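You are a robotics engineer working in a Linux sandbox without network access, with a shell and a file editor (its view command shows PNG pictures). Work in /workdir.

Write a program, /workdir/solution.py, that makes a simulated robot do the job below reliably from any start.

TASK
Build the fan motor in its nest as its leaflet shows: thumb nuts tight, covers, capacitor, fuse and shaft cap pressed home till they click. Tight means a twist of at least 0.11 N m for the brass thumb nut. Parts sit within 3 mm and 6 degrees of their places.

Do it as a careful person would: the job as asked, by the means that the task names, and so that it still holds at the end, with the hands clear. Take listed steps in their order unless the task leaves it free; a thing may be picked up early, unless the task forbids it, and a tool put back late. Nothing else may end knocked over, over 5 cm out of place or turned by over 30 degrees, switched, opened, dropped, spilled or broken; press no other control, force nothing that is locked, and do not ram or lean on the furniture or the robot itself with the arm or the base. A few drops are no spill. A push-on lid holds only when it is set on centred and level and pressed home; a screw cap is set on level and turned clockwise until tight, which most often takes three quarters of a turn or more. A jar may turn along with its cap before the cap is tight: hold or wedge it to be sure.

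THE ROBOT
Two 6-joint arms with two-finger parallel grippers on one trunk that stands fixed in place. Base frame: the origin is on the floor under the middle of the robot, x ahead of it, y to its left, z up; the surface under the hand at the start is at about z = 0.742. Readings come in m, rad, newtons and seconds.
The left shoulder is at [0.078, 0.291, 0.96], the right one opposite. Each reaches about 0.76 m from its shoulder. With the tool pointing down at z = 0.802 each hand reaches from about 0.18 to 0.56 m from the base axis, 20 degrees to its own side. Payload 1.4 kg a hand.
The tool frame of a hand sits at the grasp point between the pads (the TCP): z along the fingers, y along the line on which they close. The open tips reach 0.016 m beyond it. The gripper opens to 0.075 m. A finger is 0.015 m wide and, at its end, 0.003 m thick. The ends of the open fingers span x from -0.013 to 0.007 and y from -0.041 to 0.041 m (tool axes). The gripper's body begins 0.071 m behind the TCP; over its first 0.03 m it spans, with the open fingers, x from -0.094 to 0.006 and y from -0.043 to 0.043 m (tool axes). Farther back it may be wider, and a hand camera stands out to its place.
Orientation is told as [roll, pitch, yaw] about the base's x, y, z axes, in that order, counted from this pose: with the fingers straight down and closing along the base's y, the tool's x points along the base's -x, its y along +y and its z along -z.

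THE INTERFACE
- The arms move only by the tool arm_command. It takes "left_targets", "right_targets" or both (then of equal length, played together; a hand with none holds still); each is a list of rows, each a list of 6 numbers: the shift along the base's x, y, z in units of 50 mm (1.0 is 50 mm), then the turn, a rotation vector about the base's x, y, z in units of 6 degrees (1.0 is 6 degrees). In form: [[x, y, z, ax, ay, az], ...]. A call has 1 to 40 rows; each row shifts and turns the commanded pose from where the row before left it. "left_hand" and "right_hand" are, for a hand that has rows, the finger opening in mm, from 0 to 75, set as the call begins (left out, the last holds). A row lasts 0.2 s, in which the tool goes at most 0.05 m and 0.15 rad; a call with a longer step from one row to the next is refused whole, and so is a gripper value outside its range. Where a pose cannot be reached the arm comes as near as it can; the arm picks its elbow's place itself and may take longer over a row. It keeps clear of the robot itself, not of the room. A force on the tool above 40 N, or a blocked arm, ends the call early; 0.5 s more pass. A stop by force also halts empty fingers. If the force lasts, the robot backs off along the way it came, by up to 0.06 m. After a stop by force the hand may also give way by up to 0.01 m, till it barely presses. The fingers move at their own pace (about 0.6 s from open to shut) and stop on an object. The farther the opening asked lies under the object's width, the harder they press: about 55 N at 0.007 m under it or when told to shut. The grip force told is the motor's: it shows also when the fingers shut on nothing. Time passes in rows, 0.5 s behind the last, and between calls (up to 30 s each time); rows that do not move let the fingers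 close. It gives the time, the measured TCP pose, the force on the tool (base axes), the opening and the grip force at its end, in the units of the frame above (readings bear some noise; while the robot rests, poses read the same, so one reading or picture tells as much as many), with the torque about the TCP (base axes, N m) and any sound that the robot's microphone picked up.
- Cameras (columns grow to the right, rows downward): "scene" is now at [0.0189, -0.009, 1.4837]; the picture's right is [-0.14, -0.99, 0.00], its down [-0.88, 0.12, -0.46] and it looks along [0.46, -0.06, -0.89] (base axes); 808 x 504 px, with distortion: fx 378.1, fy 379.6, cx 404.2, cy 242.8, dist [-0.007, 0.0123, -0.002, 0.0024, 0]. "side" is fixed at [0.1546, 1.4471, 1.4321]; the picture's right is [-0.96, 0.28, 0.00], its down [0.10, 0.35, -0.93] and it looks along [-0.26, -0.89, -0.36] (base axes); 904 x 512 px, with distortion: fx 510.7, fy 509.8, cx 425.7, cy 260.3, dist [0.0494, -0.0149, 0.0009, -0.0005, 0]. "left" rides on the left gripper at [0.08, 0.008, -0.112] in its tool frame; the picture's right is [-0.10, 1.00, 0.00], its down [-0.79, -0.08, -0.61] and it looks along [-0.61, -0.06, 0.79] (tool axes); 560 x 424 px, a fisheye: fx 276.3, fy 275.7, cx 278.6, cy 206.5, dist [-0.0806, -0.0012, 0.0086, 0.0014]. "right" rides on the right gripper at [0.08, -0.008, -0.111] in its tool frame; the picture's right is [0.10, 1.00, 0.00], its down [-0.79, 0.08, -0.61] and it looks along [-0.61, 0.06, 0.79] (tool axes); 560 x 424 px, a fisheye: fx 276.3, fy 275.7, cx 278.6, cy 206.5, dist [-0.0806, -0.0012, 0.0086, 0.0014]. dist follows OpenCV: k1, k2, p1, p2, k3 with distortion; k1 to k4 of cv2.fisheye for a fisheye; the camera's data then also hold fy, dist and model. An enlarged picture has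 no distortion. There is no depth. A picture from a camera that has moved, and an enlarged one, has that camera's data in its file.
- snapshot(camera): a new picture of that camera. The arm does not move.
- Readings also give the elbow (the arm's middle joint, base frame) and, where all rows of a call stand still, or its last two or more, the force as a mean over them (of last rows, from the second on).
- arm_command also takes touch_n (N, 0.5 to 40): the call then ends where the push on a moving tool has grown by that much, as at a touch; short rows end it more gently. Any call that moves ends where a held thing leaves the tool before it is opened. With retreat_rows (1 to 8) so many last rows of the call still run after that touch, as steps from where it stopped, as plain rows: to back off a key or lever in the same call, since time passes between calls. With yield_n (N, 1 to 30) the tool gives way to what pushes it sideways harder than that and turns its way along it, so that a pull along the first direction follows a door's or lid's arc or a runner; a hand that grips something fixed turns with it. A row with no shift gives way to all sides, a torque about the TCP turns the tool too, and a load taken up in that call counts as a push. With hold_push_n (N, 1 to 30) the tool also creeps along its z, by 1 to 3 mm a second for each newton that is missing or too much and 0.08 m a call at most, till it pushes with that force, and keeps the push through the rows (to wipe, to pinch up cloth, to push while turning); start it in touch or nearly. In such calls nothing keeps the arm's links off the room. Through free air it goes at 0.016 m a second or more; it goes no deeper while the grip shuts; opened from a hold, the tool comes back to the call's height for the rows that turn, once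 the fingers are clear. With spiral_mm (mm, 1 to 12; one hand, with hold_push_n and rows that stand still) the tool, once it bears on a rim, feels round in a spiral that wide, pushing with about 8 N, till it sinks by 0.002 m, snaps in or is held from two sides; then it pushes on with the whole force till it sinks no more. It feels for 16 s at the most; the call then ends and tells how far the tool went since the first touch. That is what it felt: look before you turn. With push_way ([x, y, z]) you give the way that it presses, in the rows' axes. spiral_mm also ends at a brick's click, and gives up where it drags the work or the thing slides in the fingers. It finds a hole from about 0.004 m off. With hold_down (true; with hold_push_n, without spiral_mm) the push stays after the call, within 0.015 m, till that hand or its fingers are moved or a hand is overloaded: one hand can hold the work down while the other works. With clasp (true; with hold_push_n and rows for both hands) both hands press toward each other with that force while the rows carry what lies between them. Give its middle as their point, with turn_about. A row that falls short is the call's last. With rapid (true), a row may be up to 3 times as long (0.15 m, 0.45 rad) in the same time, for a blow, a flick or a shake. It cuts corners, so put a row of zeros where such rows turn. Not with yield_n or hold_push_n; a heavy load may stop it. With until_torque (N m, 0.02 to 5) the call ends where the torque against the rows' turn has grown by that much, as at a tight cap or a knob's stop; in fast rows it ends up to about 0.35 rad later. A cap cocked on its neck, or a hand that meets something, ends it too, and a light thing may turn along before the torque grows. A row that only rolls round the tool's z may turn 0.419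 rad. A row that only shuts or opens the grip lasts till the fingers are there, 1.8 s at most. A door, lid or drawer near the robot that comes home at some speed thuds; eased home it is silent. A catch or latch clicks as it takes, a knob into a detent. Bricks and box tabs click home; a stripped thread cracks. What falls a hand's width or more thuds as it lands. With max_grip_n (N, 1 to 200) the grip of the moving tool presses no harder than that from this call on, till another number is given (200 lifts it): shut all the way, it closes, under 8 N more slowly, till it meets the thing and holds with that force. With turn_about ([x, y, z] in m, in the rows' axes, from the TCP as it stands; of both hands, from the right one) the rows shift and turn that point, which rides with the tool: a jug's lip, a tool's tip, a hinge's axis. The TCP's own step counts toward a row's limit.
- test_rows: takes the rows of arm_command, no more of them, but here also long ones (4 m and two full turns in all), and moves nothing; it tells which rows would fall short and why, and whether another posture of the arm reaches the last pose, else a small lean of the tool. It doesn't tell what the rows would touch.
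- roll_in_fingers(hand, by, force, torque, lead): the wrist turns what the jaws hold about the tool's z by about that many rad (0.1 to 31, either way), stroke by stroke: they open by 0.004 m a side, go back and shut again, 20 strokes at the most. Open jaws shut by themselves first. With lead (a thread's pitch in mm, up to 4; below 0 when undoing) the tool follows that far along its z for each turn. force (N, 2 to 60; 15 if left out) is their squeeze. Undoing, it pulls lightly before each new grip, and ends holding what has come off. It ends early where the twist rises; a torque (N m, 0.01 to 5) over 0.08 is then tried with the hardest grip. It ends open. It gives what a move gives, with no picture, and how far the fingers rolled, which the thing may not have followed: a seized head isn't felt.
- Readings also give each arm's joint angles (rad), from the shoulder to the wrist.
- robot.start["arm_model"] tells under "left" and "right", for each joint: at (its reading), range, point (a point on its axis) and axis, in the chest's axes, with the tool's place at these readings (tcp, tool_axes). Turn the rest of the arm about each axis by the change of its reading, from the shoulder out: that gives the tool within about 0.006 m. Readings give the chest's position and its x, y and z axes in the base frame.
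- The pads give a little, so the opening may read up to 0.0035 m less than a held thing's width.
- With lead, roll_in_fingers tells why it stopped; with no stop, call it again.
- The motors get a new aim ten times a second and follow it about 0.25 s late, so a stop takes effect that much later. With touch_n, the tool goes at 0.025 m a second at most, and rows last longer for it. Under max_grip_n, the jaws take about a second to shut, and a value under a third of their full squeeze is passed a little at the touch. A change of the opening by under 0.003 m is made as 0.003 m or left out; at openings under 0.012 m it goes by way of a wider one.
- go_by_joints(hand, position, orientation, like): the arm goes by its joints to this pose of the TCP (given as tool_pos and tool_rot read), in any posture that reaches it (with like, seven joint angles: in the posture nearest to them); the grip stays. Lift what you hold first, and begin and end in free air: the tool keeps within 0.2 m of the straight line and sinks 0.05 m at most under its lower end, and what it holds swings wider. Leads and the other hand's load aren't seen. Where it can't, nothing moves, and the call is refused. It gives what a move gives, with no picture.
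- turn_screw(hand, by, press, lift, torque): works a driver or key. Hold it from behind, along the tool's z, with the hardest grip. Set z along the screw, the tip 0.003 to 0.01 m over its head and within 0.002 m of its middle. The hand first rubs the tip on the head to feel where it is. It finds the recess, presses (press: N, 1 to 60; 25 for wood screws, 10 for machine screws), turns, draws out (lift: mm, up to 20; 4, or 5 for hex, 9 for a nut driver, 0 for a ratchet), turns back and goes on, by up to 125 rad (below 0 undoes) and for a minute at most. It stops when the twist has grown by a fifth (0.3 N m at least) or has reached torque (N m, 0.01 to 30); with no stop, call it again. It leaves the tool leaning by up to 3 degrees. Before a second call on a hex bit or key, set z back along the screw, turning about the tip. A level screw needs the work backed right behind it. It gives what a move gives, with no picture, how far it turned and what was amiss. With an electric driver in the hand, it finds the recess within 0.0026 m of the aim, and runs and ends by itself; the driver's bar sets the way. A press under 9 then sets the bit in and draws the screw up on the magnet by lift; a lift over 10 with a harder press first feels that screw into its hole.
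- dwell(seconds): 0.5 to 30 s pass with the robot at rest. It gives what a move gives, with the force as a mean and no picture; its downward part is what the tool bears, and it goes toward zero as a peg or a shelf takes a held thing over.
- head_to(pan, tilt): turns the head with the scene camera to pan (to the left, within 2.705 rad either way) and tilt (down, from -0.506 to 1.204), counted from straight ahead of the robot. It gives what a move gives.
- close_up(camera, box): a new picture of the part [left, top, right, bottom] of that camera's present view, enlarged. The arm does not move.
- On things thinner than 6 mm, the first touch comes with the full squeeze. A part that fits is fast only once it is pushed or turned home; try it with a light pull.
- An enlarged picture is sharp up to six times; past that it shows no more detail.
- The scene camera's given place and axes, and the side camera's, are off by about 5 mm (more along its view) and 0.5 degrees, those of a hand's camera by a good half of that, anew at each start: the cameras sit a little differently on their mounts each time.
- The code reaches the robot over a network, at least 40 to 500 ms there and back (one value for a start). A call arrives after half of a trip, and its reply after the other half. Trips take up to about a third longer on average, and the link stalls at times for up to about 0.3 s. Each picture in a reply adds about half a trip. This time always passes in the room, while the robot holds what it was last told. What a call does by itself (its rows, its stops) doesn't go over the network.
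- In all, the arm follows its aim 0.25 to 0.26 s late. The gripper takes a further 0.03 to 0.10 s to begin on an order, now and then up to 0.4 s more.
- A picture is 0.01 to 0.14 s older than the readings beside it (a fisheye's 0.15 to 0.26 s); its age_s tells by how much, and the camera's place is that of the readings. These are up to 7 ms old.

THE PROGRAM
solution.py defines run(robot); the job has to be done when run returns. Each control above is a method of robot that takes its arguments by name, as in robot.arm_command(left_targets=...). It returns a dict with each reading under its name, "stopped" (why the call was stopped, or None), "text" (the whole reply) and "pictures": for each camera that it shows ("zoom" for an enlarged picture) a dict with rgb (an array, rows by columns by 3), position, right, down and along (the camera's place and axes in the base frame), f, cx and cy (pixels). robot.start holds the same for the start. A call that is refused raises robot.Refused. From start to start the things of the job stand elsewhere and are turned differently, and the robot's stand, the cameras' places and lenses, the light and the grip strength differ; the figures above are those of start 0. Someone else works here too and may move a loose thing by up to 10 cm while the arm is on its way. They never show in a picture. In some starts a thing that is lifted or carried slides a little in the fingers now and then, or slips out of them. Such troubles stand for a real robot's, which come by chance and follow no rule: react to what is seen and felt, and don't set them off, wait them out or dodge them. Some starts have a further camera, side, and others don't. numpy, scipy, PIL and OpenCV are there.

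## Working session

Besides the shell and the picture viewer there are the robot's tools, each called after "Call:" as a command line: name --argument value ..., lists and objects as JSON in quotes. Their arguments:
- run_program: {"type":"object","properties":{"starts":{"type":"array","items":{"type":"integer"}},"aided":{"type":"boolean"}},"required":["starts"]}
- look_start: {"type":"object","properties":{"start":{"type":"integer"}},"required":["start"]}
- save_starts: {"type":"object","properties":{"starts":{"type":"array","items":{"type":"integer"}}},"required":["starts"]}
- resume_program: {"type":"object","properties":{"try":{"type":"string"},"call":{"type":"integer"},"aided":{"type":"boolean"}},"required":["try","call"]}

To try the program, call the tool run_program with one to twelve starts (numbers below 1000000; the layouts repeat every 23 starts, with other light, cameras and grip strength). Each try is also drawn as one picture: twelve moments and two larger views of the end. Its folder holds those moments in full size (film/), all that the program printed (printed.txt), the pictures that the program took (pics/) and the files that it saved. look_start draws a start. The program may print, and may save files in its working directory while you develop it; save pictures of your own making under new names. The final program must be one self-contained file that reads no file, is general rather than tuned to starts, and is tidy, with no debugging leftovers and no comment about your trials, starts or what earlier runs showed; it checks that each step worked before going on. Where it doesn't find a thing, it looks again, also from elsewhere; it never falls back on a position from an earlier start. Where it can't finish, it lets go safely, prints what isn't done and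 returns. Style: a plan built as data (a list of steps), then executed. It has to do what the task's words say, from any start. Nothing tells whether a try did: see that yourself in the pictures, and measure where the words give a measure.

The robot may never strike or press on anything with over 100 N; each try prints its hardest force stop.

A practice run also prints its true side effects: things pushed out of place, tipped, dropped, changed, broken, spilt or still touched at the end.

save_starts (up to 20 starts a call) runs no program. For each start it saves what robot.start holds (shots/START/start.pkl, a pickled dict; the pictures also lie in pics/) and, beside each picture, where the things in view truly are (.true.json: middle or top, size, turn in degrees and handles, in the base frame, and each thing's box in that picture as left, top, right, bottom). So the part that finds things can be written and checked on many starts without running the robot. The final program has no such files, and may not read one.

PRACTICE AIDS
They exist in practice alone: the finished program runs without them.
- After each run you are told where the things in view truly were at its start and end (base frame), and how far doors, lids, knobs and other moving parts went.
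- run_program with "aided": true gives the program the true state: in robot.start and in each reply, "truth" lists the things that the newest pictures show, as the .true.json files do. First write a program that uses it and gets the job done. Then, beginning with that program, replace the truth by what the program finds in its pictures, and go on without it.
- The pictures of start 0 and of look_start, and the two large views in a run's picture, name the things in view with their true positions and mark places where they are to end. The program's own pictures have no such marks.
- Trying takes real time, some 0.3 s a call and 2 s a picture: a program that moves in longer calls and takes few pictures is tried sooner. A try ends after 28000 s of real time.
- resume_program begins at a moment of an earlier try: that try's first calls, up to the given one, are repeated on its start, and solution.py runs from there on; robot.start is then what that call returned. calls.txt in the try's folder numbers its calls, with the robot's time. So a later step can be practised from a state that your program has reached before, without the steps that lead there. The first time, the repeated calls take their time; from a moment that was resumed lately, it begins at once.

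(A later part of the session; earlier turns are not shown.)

```bash
cd /workdir; wc -l src/*.py
```

```text
   111 src/00_head.py
   154 src/10_solids.py
   134 src/20_models.py
   204 src/30_vision.py
   188 src/35_survey.py
    57 src/40_belief.py
   108 src/45_arm.py
   133 src/50_hand.py
   208 src/55_bench.py
   193 src/60_planner.py
    83 src/65_travel.py
   113 src/70_skills.py
   131 src/72_fitting.py
    82 src/75_screw.py
   122 src/90_plan.py
  2021 total
```

```bash
cd /workdir; cat src/60_planner.py; cat dev/p3.py; cat /tmp/f4.py
```

```text
# ---------------------------------------------------------------- choosing grasps

@dataclass
class Grasps:
    """Tool poses in a thing's frame. Those of one family hold it alike, by its symmetry."""
    tools: np.ndarray
    family: np.ndarray
    width: np.ndarray
    cost: np.ndarray


@functools.lru_cache(None)
def grasps_of(kind):
    rows = []
    for step, lean, (rank, hold) in itertools.product(range(24), range(-33, 34), enumerate(kind.holds)):
        if kind.jaws[0] != kind.jaws[1] and step % 6:
            continue
        turn = spin(1, -lean * 4 * DEG) @ DOWN
        tips = (FINGERTIPS - PAD) @ turn.T
        beyond = max(0, (tips[:, 0] * np.sign(lean)).max() - kind.bulk.half[step // 6 % 2] + 2.5 * MM)
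        place = np.array([-np.sign(lean) * beyond, 0, hold * MM - tips[:, 2].min()]) - turn @ PAD
        family = (step % (24 // kind.turns if kind.turns else 1) * 67 + lean + 33) * len(kind.holds) + rank
        rows.append((pose(turn=spin(2, step * 15 * DEG)) @ pose(place, turn), family,
                     kind.jaws[1 - step // 6 % 2] * MM, 0.4 * rank))
    return Grasps(*(np.array(column) for column in zip(*rows)))


class Station:
    """A resting pose of a thing, and for one hand the cost of each grasp there.

    The costs are first those of reach and posture; room for the hand is checked only when asked.
    """

    def __init__(self, hand, kind, T, grasps, rise, spare, obstacles, cost=0.0):
        self.hand, self.kind, self.pose, self.grasps = hand, kind, T, grasps
        self.rise, self.spare, self.obstacles = rise, spare, obstacles
        tools = T @ grasps.tools
        pitch = np.arctan2(-tools[:, 2, 0], -tools[:, 2, 2])
        self.index = np.nonzero((np.abs(tools[:, 2, 1]) < 0.2) & (pitch > -46 * DEG) & (pitch < 85 * DEG))[0]
        self.tools, pitch = tools[self.index], pitch[self.index]
        lowest = (self.tools[:, 2, :3] @ np.vstack([s.corners for s in gripper(0.04)]).T).min(1) + self.tools[:, 2, 3]
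        ends = np.array([self.tools, pose(UP * rise) @ self.tools])
        slack = hand.slack(hand.joints(ends)).min(0)
        self.cost = (cost + grasps.cost[self.index] + ((pitch - 12 * DEG) / (35 * DEG)) ** 2
                     + 2 * np.clip(1 - slack / 0.35, 0, 1) ** 2 + 0.1 * (hand.joints(self.tools)[:, 4:] ** 2).sum(1))
        self.cost[~hand.reaches(ends).all(0) | (lowest < TABLE_Z)] = np.inf
        self.checked = np.zeros(len(self.index), bool)
        self.tally()

    def tally(self):
        self.best = np.full(self.grasps.family.max() + 1, np.inf)
        np.minimum.at(self.best, self.grasps.family[self.index], self.cost)

    def choice(self, family):
        return np.argmin(np.where(self.grasps.family[self.index] == family, self.cost, np.inf))

    def opening(self, k):
        return min(0.075, self.grasps.width[self.index[k]] + self.spare)

    def check(self, k, least=0.7 * MM):
        """Adds the cost of a tight spot to a grasp; tells whether that had been done before."""
        if self.checked[k]:
            return True
        own = carry(self.pose, self.kind.skin)
        obstacles = np.r_[self.obstacles, np.c_[own, np.zeros(len(own))]]
        gap = 0.01
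        for rise in (0, self.rise):
            if gap > least:
                gap = min(gap, clearance(gripper(self.opening(k)), moved(self.tools[k], UP * rise), obstacles, 0.006))
        self.cost[k] += 3 * max(0, 1 - gap / (4 * MM)) ** 2 if gap > least else np.inf
        self.checked[k] = True
        self.tally()
        return False


@dataclass
class Carry:
    """One hand takes a thing by a grasp and sets it down, in the end with the tool at `tool`."""
    hand: Hand
    grasp: np.ndarray
    width: float
    opening: float
    goal: np.ndarray
    tool: np.ndarray
    final: bool
    cost: float


def cheapest_carry(starts, goals, stops=(), most=1):
    """The first carry of the cheapest way from a start to a goal, in up to `most` carries by way of stops.

    Starts, goals and stops are lists of places, each a list of one Station for each hand.
    """
    places = [*starts, *stops, *goals]
    is_stop = np.array([0] * len(starts) + [1] * len(stops) + [0] * len(goals), bool)
    table = np.array([np.concatenate([station.best for station in place]) for place in places])
    families = len(places[0][0].best)
    while True:
        reached = np.r_[np.zeros(len(starts)), np.full(len(places) - len(starts), np.inf)]
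        trail, ends = [], []
        for _ in range(most):
            taken = reached[:, None] + table
            source = taken.argmin(0)
            set_down = taken.min(0) + table + 2.5
            trail.append((source, set_down.argmin(1)))
            ends.append(set_down.min(1)[-len(goals):])
            reached = np.where(is_stop, set_down.min(1), np.inf)
        count, goal = np.unravel_index(np.argmin(ends), np.shape(ends))
        cost = ends[count][goal]
        if not np.isfinite(cost):
            return None
        place, settled = len(places) - len(goals) + goal, True
        for source, column in trail[count::-1]:
            hand, family = divmod(column[place], families)
            pair = []
            for index in (place, source[column[place]]):
                station = places[index][hand]
                pair.append((station, station.choice(family)))
                settled &= station.check(pair[-1][1])
                table[index, hand * families:(hand + 1) * families] = station.best
            place = index
        if settled:
            (to, j), (start, i) = pair
            return Carry(start.hand, start.grasps.tools[start.index[i]], start.grasps.width[start.index[i]],
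                         start.opening(i), to.pose, to.tools[j], count == 0, cost)


def free_spots(bench, thing, count):
    """Roomy places on the mat, well apart, to set a thing down for a new grasp."""
    others = bench.obstacles([thing])[::3]
    spots, room = bench.free[:, :3], bench.free[:, 3]
    room = np.minimum(room, cKDTree(others[:, :2]).query(spots[:, :2])[0])
    reach = np.min([np.linalg.norm(spots[:, :2] - hand.base[:2], axis=1) for hand in bench.hands], 0)
    merit = np.minimum(room, 0.07) - 0.15 * np.abs(reach - 0.38)
    away = np.linalg.norm(spots - bench.pose(bench.nest)[:3, 3], axis=1)
    merit[(room < thing.kind.radius * 0.8 + 0.015) | (away > 0.36)] = -np.inf
    chosen = []
    while len(chosen) < count and np.isfinite(merit.max()):
        chosen.append(spots[merit.argmax()])
        merit[np.linalg.norm(spots - chosen[-1], axis=1) < 0.07] = -np.inf
    return chosen


def resting_places(bench, thing, lying):
    """Poses on the mat in which a thing can be set down; lying ones too if asked."""
    kind, places = thing.kind, []
    for spot in free_spots(bench, thing, 8):
        if kind is not KINDS["rotor"]:
            yaws = np.arange(0, 2 * np.pi / kind.turns, 15 * DEG) if kind.turns else [0]
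            places += [kind.resting(spot, yaw, False) for yaw in yaws]
        if lying:
            places += [kind.resting(spot, yaw, True) for yaw in np.arange(0, 2 * np.pi, 20 * DEG)]
    return places


def plan_carry(bench, thing, goals):
    """How to begin bringing a thing to one of its goals: poses, each with the way down to it and a cost."""
    kind, T, grasps = thing.kind, bench.pose(thing), grasps_of(thing.kind)
    obstacles = bench.obstacles([thing])
    if kind.reversible and T[2, 2] < 0:
        T = bench.belief.values[thing] = T @ pose(UP * kind.height, spin(0, np.pi))
    if abs(T[2, 2]) < 0.7 and not kind.turns:
        T = bench.belief.values[thing] = T @ pose(turn=spin(2, np.arctan2(-T[2, 1], -T[2, 0])))

    def place(T, rise, spare, cost=0.0):
        return [Station(hand, kind, T, grasps, rise, spare, obstacles, cost) for hand in bench.hands]

    starts = [place(T, 0.035, 14 * MM), place(T, 0.035, 8 * MM, 1.0)]
    ends = [place(goal, rise, 7 * MM, cost) for goal, rise, cost in goals]
    direct = cheapest_carry(starts, ends)
    if direct and direct.cost < 6:
        return direct
    stops = [place(rest, 0.035, 14 * MM) for rest in resting_places(bench, thing, T[2, 2] < 0.7)]
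    return cheapest_carry(starts, ends, stops, 4)


def plan_held(bench, thing, goals=()):
    """Where a thing can go as it now sits in the fingers: to one of its goals, or else onto the mat."""
    hand, kind, obstacles = thing.holder, thing.kind, bench.obstacles()
    count = kind.turns or 24
    tools = np.array([pose(turn=spin(2, 2 * np.pi * k / count)) for k in range(count)]) @ inverse(bench.belief[thing])
    grasps = Grasps(tools, np.zeros(count, int), np.full(count, hand.width + MM), np.zeros(count))
    mat = ((rest, 0.035, 3.0 * (rest[2, 2] < 0.7)) for rest in resting_places(bench, thing, True))
    for places, final in ((goals, True), (mat, False)):
        stations = [Station(hand, kind, T, grasps, rise, 6 * MM, obstacles, cost) for T, rise, cost in places]
        while stations and np.isfinite((best := min(stations, key=lambda one: one.best[0])).best[0]):
            k = best.choice(0)
            if best.check(k, -1.5 * MM):
                return Carry(hand, tools[0], grasps.width[0], best.opening(k), best.tools[k] @ bench.belief[thing],
                             best.tools[k], final, best.best[0])
    raise Trouble(f"there is no place to put the {thing.name}")
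# offline planner test: ideal placement of each step; prints only what is notable
from p1 import *
import core
def cached(n):
    f=f'/tmp/sv{n}.pkl';B=Bench(Fake(n),NAMES)
    if not os.path.exists(f):
        B.survey();pickle.dump(([None if t.lost else B.pose(t) for t in B.things],B.leaflet,B.clutter,B.free,B.unseen),open(f,'wb'))
    P,B.leaflet,B.clutter,B.free,B.unseen=pickle.load(open(f,'rb'))
    for t,T in zip(B.things,P):
        if T is not None:B.put(t,T,B.ON_TABLE)
    for t in B.things:
        if t.lost:
            for x in truth(n):
                if NM.get(x['name'],x['name'])==t.name and all(np.linalg.norm(B.pose(o)[:2,3]-x['centre'][:2])>.018 for o in B.present() if o.name==t.name):
                    B.put(t,t.kind.resting(np.array(x['centre']),0,False),B.ON_TABLE);break
    return B
pit=lambda T:np.arctan2(-T[2,0],-T[2,2])/DEG
if __name__=='__main__':
  for n in map(int,sys.argv[1:]):
    B=cached(n);out=[];T0=time.time()
    for st in PLAN:
        if isinstance(st,Screw):
            try:
                h,s,sw=widest_stroke(B,t,carry(B.pose(B.nest),np.array(st.seat)*MM));out.append('%s%.0f'%(h.side[0],sw/DEG))
            except Trouble:out.append('NOSTROKE')
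            B.put(t,B.pose(B.nest)@pose(np.array(st.seat)*MM),spread(1,1))
        if not isinstance(st,Place):continue
        seat=B.pose(B.nest)@pose(np.array(st.seat)*MM);t=B.nearest_loose(st.part);s=st.part[:5]+':';note=False
        for k in range(5):
            p=plan_carry(B,t,st.goals(B))
            if p is None:s+='NONE@%s'%np.round(B.pose(t)[:2,3],2);note=True;break
            s+='%s%.0f>%.0f'%(p.hand.side[0],pit(B.pose(t)@p.grasp),pit(p.tool))
            if p.final:
                d=(p.goal-seat)[2,3]/MM;s+=' d%.0f'%d*int(d>.1);note|=k>t.kind.lies or pit(p.tool)>48 or (d>.1 and st.part!='felt ring');t.fitting=p;break
            B.put(t,p.tool@inverse(p.grasp),B.ON_TABLE);s+=','
        else:note=True;s+='LOOP'
        if note:out.append(s)
        B.put(t,seat,spread(1,1));t.built=True
        if t.fitting is None:t.fitting=B.hands[0];t.fitting.hand=t.fitting
    print(n,np.round(B.pose(B.nest)[:2,3],2),' '.join(out),'%.0fs'%(time.time()-T0),flush=True)
import sys;sys.path.insert(0,'/workdir/dev')
from p3 import *
for n,k in ((0,0),(12,2),(10,2),(2,2),(16,0),(8,27),(4,27),(7,2)):
    B=cached(n);st=PLAN[k]
    for s in PLAN[:k]:
        if isinstance(s,Place):t=B.nearest_loose(s.part);B.put(t,B.pose(B.nest)@pose(np.array(s.seat)*MM),spread(1,1));t.built=True
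    t=B.nearest_loose(st.part);g=grasps_of(t.kind);ob=B.obstacles([t]);T=B.pose(t)
    if abs(T[2,2])<.7 and not t.kind.turns:T=T@pose(turn=spin(2,np.arctan2(-T[2,1],-T[2,0])))
    def show(T,rise,spare):
        o=[]
        for h in B.hands:
            S=Station(h,t.kind,T,g,rise,spare,ob);a=np.isfinite(S.cost).sum()
            for j in np.nonzero(np.isfinite(S.cost))[0]:S.check(j)
            p=[pit(x) for x in S.tools[np.isfinite(S.cost)]]
            o.append('%s %d>%d %s'%(h.side[0],a,len(p),(round(min(p)),round(max(p))) if p else ''))
        return o
    print(n,st.part,np.round(T[:2,3],2),'yaw %.0f'%np.degrees(heading(T[:3,2])),'start',show(T,.035,.008),'goal',show(*st.goals(B)[0][:2],.007),'spots',len(free_spots(B,t,8)))
```

```bash
cd /workdir; cat src/00_head.py src/10_solids.py src/20_models.py
```

```text
"""Builds the fan motor in its nest, step by step as the leaflet shows.

Every thing is a small set of solids whose edges are fitted to enlarged pictures. The head camera
maps the table, the hand cameras guide each grasp and each fit, and every fit also corrects a model
of the arm's own errors. Parts are set by position, pressed by force, and checked by eye.
"""
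import contextlib
import functools
import itertools
from dataclasses import dataclass

import cv2
import numpy as np
from scipy.spatial import ConvexHull, cKDTree
from scipy.spatial.transform import Rotation

MM = 1e-3
DEG = np.pi / 180
UP = np.array([0.0, 0.0, 1.0])
DOWN = np.diag([-1.0, 1, -1])
TABLE_Z = 0.742


class Trouble(Exception):
    """A step did not work out."""


@contextlib.contextmanager
def tolerated():
    """Reports a trouble and goes on."""
    try:
        yield
    except Trouble as trouble:
        print("Trouble:", trouble)


# ---------------------------------------------------------------- poses

def unit(v):
    return v / np.maximum(np.linalg.norm(v, axis=-1, keepdims=True), 1e-12)


def pose(place=(0, 0, 0), turn=None):
    out = np.eye(4)
    out[:3, 3] = place
    if turn is not None:
        out[:3, :3] = turn
    return out


def spin(axis, angle):
    """Rotation matrices about a coordinate axis; the angle may be an array."""
    c, s = np.cos(angle), np.sin(angle)
    i, j = (axis + 1) % 3, (axis + 2) % 3
    out = np.zeros(np.shape(angle) + (3, 3))
    out[..., axis, axis] = 1
    out[..., i, i], out[..., i, j], out[..., j, i], out[..., j, j] = c, -s, s, c
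    return out


def turn_of(vector):
    return cv2.Rodrigues(np.asarray(vector, float))[0]


def vector_of(turn):
    return Rotation.from_matrix(turn[..., :3, :3]).as_rotvec()


def inverse(T):
    return np.linalg.inv(T)


def carry(T, points):
    return points @ T[:3, :3].T + T[:3, 3]


def motion(twist, about):
    """The rigid motion that turns by twist[3:] about a point and shifts it by twist[:3]."""
    turn = turn_of(twist[3:])
    return pose(about - turn @ about + twist[:3], turn)


def twist_of(T, about):
    return np.r_[carry(T, about) - about, vector_of(T)]


def moved(T, shift):
    return pose(shift) @ T


def angle_between(a, b):
    return np.arccos(np.clip(unit(a) @ unit(b), -1, 1))


def turn_onto(a, b):
    """The least rotation that takes direction a to direction b."""
    return turn_of(unit(np.cross(a, b)) * angle_between(a, b))


def heading(direction):
    return np.arctan2(direction[1], direction[0])


def wrap(angle, period=2 * np.pi):
    return (angle + period / 2) % period - period / 2


def spread(shift, turn):
    """A diagonal covariance of a twist from its deviations in mm and degrees."""
    return np.diag(np.r_[np.broadcast_to(shift, 3) * MM, np.broadcast_to(turn, 3) * DEG] ** 2)


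# ---------------------------------------------------------------- solids

class Hull:
    """A convex solid round some points (mm). It hides edges and takes up room."""

    def __init__(self, points):
        self.corners = np.asarray(points, float) * MM
        self.planes = np.unique(ConvexHull(self.corners).equations.round(7), axis=0)
        self.bore = None
        self.bound()

    def bound(self):
        self.middle = (self.corners.min(0) + self.corners.max(0)) / 2
        self.radius = np.linalg.norm(self.corners - self.middle, axis=1).max()

    @staticmethod
    def span(planes, eye, rays):
        """Where each ray from the eye enters and leaves the planes, as fractions of the ray."""
        rate = rays @ planes[:, :3].T
        rate[np.abs(rate) < 1e-12] = 1e-12
        cut = -(planes[:, :3] @ eye + planes[:, 3]) / rate
        return np.where(rate < 0, cut, -9).max(1), np.where(rate > 0, cut, 9).min(1)

    def hides(self, eye, points, slack):
        rays = points - eye
        length = np.linalg.norm(rays, axis=1)
        hidden = np.zeros(len(points), bool)
        near = np.linalg.norm(np.cross(rays, self.middle - eye), axis=1) < self.radius * length
        if near.any():
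            enter, leave = self.span(self.planes, eye, rays[near])
            enter, leave = np.maximum(enter, 0), np.minimum(leave, 1)
            inside = np.maximum(leave - enter, 0)
            if self.bore is not None:
                a, b = self.span(self.bore, eye, rays[near])
                inside -= np.maximum(np.minimum(b, leave) - np.maximum(a, enter), 0)
            hidden[near] = inside * length[near] > slack
        return hidden

    def distance(self, points):
        """A lower bound of the signed distance of points from the solid."""
        out = (points @ self.planes[:, :3].T + self.planes[:, 3]).max(-1)
        if self.bore is not None:
            out = np.maximum(out, -(points @ self.bore[:, :3].T + self.bore[:, 3]).max(-1))
        return out

    def edges(self, eye, step):
        return np.zeros((0, 3)), np.zeros((0, 3))


class Prism(Hull):
    """An upright prism (mm) on a rounded rectangle, or on a circle, with an optional bore.

    `shows` names its usable edges: t(op), b(ottom), s(ides), and T, B for the bore's rims; with o,
    only those on its outline count. `bevel` breaks the outer rims and `mouth` the bore's.
    """

    def __init__(self, half, z, corner=None, bore=0.0, at=(0, 0), bevel=0.0, mouth=0.0, shows="tbsTB"):
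        self.half, self.hole = np.broadcast_to(half, 2) * MM, np.broadcast_to(bore, 2) * MM
        self.corner = self.half[0] if corner is None else corner * MM
        self.hole_corner = 0.1 * MM if np.ndim(bore) else bore * MM
        self.z, self.at = np.array(z) * MM, np.array(at) * MM
        self.bevel, self.mouth, self.shows = bevel * MM, mouth * MM, shows
        self.planes = np.r_[self.walls(self.half, self.corner), [[0, 0, 1, -self.z[1]], [0, 0, -1, self.z[0]]]]
        self.bore = self.walls(self.hole, self.hole_corner) if self.hole.any() else None
        ring = self.outline(self.half, self.corner, 4 * MM)[0]
        self.corners = np.r_[ring + UP * self.z[0], ring + UP * self.z[1]]
        self.bound()

    def walls(self, half, corner):
        count = 24 if corner > 2 * MM else 8
        normal = spin(2, np.arange(count) * 2 * np.pi / count)[:, :, 0]
        return np.c_[normal, -normal[:, :2] @ self.at - np.abs(normal[:, :2]) @ (half - corner) - corner]

    def outline(self, half, corner, step):
        """Points round the outline, about `step` apart, and their outward normals."""
        points, normals = [], []
        centres = (half - corner) * np.array([[1, 1], [-1, 1], [-1, -1], [1, -1]])
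        arcs = max(1, round(corner * np.pi / 2 / step))
        for k in range(4):
            normal = spin(2, (k + (np.arange(arcs) + 0.5) / arcs) * np.pi / 2)[:, :2, 0]
            points.append(centres[k] + corner * normal)
            normals.append(normal)
            side = centres[(k + 1) % 4] - centres[k]
            count = round(np.linalg.norm(side) / step)
            normal = np.tile(spin(2, (k + 1) * np.pi / 2)[:2, 0], (count, 1))
            points.append(centres[k] + corner * normal + np.outer(np.arange(count) + 0.5, side) / max(count, 1))
            normals.append(normal)
        points, normals = np.vstack(points) + self.at, np.vstack(normals)
        return np.c_[points, np.zeros(len(points))], np.c_[normals, np.zeros(len(points))]

    def skin(self):
        """Points all over the solid's faces."""
        step = np.clip(self.half.min() / 3, 3 * MM, 7 * MM)
        heights = np.linspace(*self.z, int(np.ptp(self.z) / step) + 2)
        ring = self.outline(self.half, self.corner, step)[0]
        x, y = (np.linspace(-half, half, int(2 * half / step) + 2) for half in self.half)
        face = np.array([(*(self.at + (a, b)), self.z[1]) for a in x for b in y])
        return np.vstack([face[self.distance(face) < 0.1 * MM], *(ring + UP * z for z in heights)])

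    def edges(self, eye, step):
        """Points and tangents of the edges that face the eye."""
        points, tangents = [np.zeros((0, 3))], [np.zeros((0, 3))]
        for letter, z, cap in (("t", self.z[1], 1), ("b", self.z[0], -1)):
            for name, half, corner, side, bevel in ((letter, self.half, self.corner, 1, self.bevel),
                                                    (letter.upper(), self.hole, self.hole_corner, -1, self.mouth)):
                if name not in self.shows or corner <= 0:
                    continue
                ring, normal = self.outline(half, corner, step)
                ring, wall = ring + UP * z, side * normal
                sight = eye - ring
                flat, steep, slant = cap * sight[:, 2] > 0, (sight * wall).sum(1) > 0, (sight * (wall + cap * UP)).sum(1) > 0
                rims = [(ring - bevel * wall, flat, slant), (ring - bevel * cap * UP, slant, steep)] if bevel else [(ring, flat, steep)]
                for rim, one, other in rims:
                    keep = one ^ other if "o" in self.shows else one | other
                    points.append(rim[keep])
                    tangents.append(np.cross(UP, normal[keep]))
        if "s" in self.shows:
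            low, high = self.z + [self.bevel, -self.bevel]
            count = max(1, int((high - low) / step))
            heights = low + (np.arange(count) + 0.5) / count * (high - low)
            for signs in itertools.product((1, -1), repeat=2):
                centre = self.at + (self.half - self.corner) * signs
                away = eye[:2] - centre
                opening = np.arccos(min(1, self.corner / np.linalg.norm(away)))
                for angle in heading(away) + np.array([opening, -opening]):
                    normal = np.array([np.cos(angle), np.sin(angle)])
                    if (normal * signs >= 0).all():
                        points.append(np.c_[np.tile(centre + self.corner * normal, (count, 1)), heights])
                        tangents.append(np.tile(UP, (count, 1)))
        return np.vstack(points), np.vstack(tangents)


class Wire(Hull):
    """A line of edge (mm) with no body."""

    def __init__(self, points):
        self.corners = np.asarray(points, float) * MM
        self.bound()

    def hides(self, eye, points, slack):
        return np.zeros(len(points), bool)

    def distance(self, points):
        return np.ones(points.shape[:-1])

    def edges(self, eye, step):
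        points, tangents = [], []
        for a, b in zip(self.corners, self.corners[1:]):
            count = max(1, round(np.linalg.norm(b - a) / step))
            points.append(a + np.outer(np.arange(count) + 0.5, b - a) / count)
            tangents.append(np.tile(unit(b - a), (count, 1)))
        return np.vstack(points), np.vstack(tangents)



# ---------------------------------------------------------------- the things of the job

@dataclass(eq=False)
class Kind:
    """A sort of thing. Its z is up when it is built in, from its foot; sizes are in mm."""
    solids: list
    colours: tuple          # dark and bright end of each of its colours, in balanced light
    holds: tuple = ()       # how far down, as heights over its foot, the fingertips may reach; the best first
    jaws: tuple = (0, 0)    # its width there along x and y
    turns: int = 0          # how many turns about z leave it the same; 0 if it is round
    reversible: bool = False
    stands: bool = True     # whether it is likely to be found standing
    lies: bool = False
    marks: tuple = ()       # places, with their normals, that differ in colour and so tell its ends apart
    squash: float = 99.0    # how far under its width the fingers are sent
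    thumb: tuple = ()       # the opening with which the fingertips press on it, and at what height
    weight: float = 0.0     # N

    def __post_init__(self):
        self.corners = np.vstack([solid.corners for solid in self.solids])
        self.height = self.corners[:, 2].max()
        self.middle = UP * self.height / 2
        self.radius = np.linalg.norm(self.corners - self.middle, axis=1).max()
        self.skin = np.vstack([solid.skin() for solid in self.solids if np.ptp(solid.z) > MM])
        self.bulk = max(self.solids, key=lambda solid: solid.half.prod())

    def resting(self, place, yaw, lying):
        """Its pose on the table with its bulk over a place: standing, or lying with its top toward `yaw`."""
        turn = spin(2, yaw) @ spin(1, np.pi / 2 * lying)
        height = self.bulk.half[0] if lying else self.bulk.middle[2]
        return pose(np.r_[place[:2], TABLE_Z + height] - turn @ self.bulk.middle, turn)


def four(x, y):
    return [(x, y), (-x, y), (-x, -y), (x, -y)]


def label(x, y, z):
    """Marks for the large print near the top of a box's two broad faces."""
    return tuple(((side * x, across, up), (side, 0, 0))
                 for side in (1, -1) for across in np.linspace(-y, y, 15) for up in np.linspace(*z, 5))


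def cover(colour):
    return Kind([Prism(21, (0, 20.5), bore=19, bevel=0.4, shows="tbs"),
                 Prism(21, (20.5, 22.5), bore=5.1, bevel=0.4, mouth=0.8, shows="tT"),
                 Prism(11.4, (22, 25), bore=8.7, bevel=0.4, mouth=0.8, shows="tT")],
                (colour,), holds=(10, 14, 17), jaws=(42, 42), thumb=(31, 22.5))


POSTS = four(31.5, 31.5)
MAT = (77, 94, 76)
GREEN = ((48, 59, 47), (92, 112, 91))
BROWN = ((66, 48, 40), (128, 94, 78))
WOOD = ((105, 70, 38), (200, 146, 92))
STEEL = ((115, 110, 102), (215, 210, 204))
PAPER = ((160, 152, 132), (240, 232, 210))
BLACK = ((20, 21, 19), (82, 78, 75))

NEST = Kind([Prism((92.5, 52.4), (0, 9.6), 0.3), Prism((79.9, 39.8), (9.6, 13), 8, shows="t"),
             Prism(10.6, (12.6, 23.1), bore=8.55, bevel=0.4, mouth=0.8, shows="tsT"),
             Prism((12.4, 22.5), (13, 17), 0.3, bore=(9.5, 19.6), at=(66, 0), shows="tbTBo"),
             Prism((10.45, 14.5), (13, 17), 0.3, bore=(7.55, 11.6), at=(-66, 0), shows="tbTBo"),
             *(Prism(6, (13, 49.85), at=at) for at in POSTS),
             *(Prism(2.32, (49.8, 88), at=at, shows="s") for at in POSTS),
             *(Prism(2.5, (88, 100), at=at, bevel=0.8, shows="tso") for at in POSTS),
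             *(Prism(2.8, (12.4, 15.1), at=at, shows="t") for at in four(86.2, 46.2)),
             *(Prism((16.8, 6.4), (9.6, 12.4), 0.3, at=at, shows="") for at in four(75.7, 46.2)),
             *(Prism((6.2, 10.7), (9.6, 12.4), 0.3, at=at, shows="") for at in four(86.3, 29.1))],
            (WOOD, STEEL), turns=1)

KINDS = {
    "stator": Kind([Prism(40, (12, 30), 8.2, bore=23.5), Prism(34.8, (0, 12), bore=26, shows=""),
                    Prism(34.8, (30, 41.5), bore=26, bevel=3, shows="to"),
                    *(Prism(3, (29.9, 30), at=at, shows="t") for at in POSTS)],
                   (((100, 50, 20), (215, 125, 62)), BLACK), holds=(32,), jaws=(69.6, 69.6), turns=4, weight=5.6),
    "shield": Kind([Prism(40, (15.8, 18.8), 8.2, bore=4.8, shows="tb"),
                    Prism(10.55, (18.4, 28.7), bore=8.55, bevel=0.4, mouth=0.8, shows="tsT"),
                    *(Prism(6, (0, 15.8), at=at, bore=2.9, shows="bs") for at in POSTS),
                    *(Prism(2.85, (18.7, 18.8), at=at, shows="t") for at in POSTS),
                    *(Prism(5.2, (18.7, 18.8), at=at, shows="t") for at in ((29, 0), (0, 29), (-29, 0), (0, -29)))],
                   (STEEL,), holds=(20.3,), jaws=(21.1, 21.1), turns=4, weight=0.7),
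    "rotor": Kind([Prism(4, (0, 33.3), bevel=1.2, shows="bs"), Prism(22.5, (33.3, 55.6), bevel=1.55),
                   Prism(4, (54.4, 135), bevel=1.2, shows="ts")],
                  (STEEL,), holds=(68, 90, 112), jaws=(8, 8), lies=True, weight=2.6),
    "blue cover": cover(((25, 42, 62), (88, 118, 168))),
    "black cover": cover(BLACK),
    "felt ring": Kind([Prism(18, (0, 16), bore=11.2, bevel=0.3)], (((115, 106, 82), (228, 210, 168)),),
                      holds=(8, 11), jaws=(36, 36), reversible=True, squash=3.5),
    "capacitor": Kind([Prism((9, 19), (0, 30), 0.9, bevel=0.9)], (BLACK, ((70, 66, 62), (118, 110, 102))), holds=(12,), jaws=(18, 38), turns=2, thumb=(0, 30),
                      stands=False, lies=True, marks=label(9, 11, (19, 25))),
    "fuse": Kind([Prism((7, 11), (0, 24), 0.6, bevel=0.6)], (((125, 120, 108), (240, 232, 218)),),
                 holds=(9,), jaws=(14, 22), turns=2, thumb=(0, 24), stands=False, lies=True, marks=label(7, 7, (16.5, 20.5))),
    "shaft cap": Kind([Prism(7.2, (0, 21.5), bevel=0.8)], (((130, 100, 25), (235, 190, 75)),),
                      holds=(6,), jaws=(14.4, 14.4), thumb=(0, 21.5), stands=False, lies=True,
                      marks=tuple(((x, y, 0), -UP) for x, y in four(1.5, 1.5))),
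    "spacer": Kind([Prism(8, (0, 12), bore=4.5, bevel=0.4, mouth=0.8, shows="tbsT")], (((55, 16, 12), (175, 76, 65)),),
                   holds=(3.5,), jaws=(16, 16), reversible=True),
    "nut": Kind([Prism(8.7, (3.7, 14), bore=2.9, mouth=0.8, shows="tbT"), Prism(8.97, (4.5, 13.2), bore=8, shows="s"),
                 Prism(6.4, (0, 3.7), bore=2.9, shows="bs")],
                (((52, 43, 12), (235, 200, 95)),), holds=(4,), jaws=(18, 18)),
    "bush": Kind([Prism(8, (0, 20), bore=4.5, bevel=0.4, mouth=0.8, shows="tbsT")], (((42, 27, 8), (215, 158, 90)),),
                 holds=(12,), jaws=(16, 16), thumb=(10, 20), reversible=True),
    "stand": Kind([Prism(33.4, (0, 7.8), bevel=0.5), Prism(26.1, (7.8, 44.8), bore=4.8, bevel=0.5, shows="tsT")],
                  (WOOD,)),
}

LEAFLET = Hull([(x, y, z) for x in (-215, 215) for y, z in ((0, 0), (160, 260), (165, 0))])
LEAFLET_FACE = np.array([(x, 0.615 * z, z) for x in np.arange(-0.215, 0.22, 0.012) for z in np.arange(0, 0.265, 0.012)])
SHELF = Hull(list(itertools.product((-110, 168), (-435, 435), (800, 863))))
SHELF_EDGE = np.array([(x, y, z) for y in np.arange(-0.435, 0.44, 0.015) for x, z in (
    *((0.168, z) for z in np.linspace(0.8, 0.863, 5)), *((x, 0.863) for x in np.arange(0.033, 0.16, 0.015)))])

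FINGER = [(6.5, 0, 16), (-5.5, 0, 16), (6.5, 3, 16), (-5.5, 3, 16), (-19, 0, 0), (-19, 7, 0), (7, 7, 0), (7, 0, -65),
          (7, 29, -65), (7, 27, -48), (-64, 0, -42), (-64, 26, -42), (-90, 0, -65), (-90, 29, -65)]
FINGERTIPS = np.array([(6.5, 0, 16), (-5.5, 0, 16)]) * MM
PAD = np.array([-1, 0, 10]) * MM
OPEN_FINGERS = [Wire([(x, side * (37.5 + y), z) for x, y, z in line]) for side in (1, -1) for line in (
    [(6.3, 0, 15.6), (-4.5, 0, 15.5), (-12.2, 0, 7.5), (-18.9, 0, -0.6), (-31.8, 0, -20.7), (-45, 0, -40.8)],
    [(7.8, 1.8, 13.6), (7.8, 3, 7.6), (7.9, 4.2, -0.4)])]
HAND_BODY = [Hull(list(itertools.product(*box))) for box in (
    ((-97, 10), (-52, 52), (-64, -102)), ((-80, -8), (-36, 36), (-100, -270)),
    ((0, 80), (-16, 16), (-114, -134)), ((72, 102), (-23, 23), (-107, -138)))]


@functools.lru_cache(None)
def fingers(opening_mm):
    return [Hull([(x, side * (y + opening_mm / 2), z) for x, y, z in FINGER]) for side in (1, -1)]


def gripper(opening):
    return fingers(round(opening / MM)) + HAND_BODY
```

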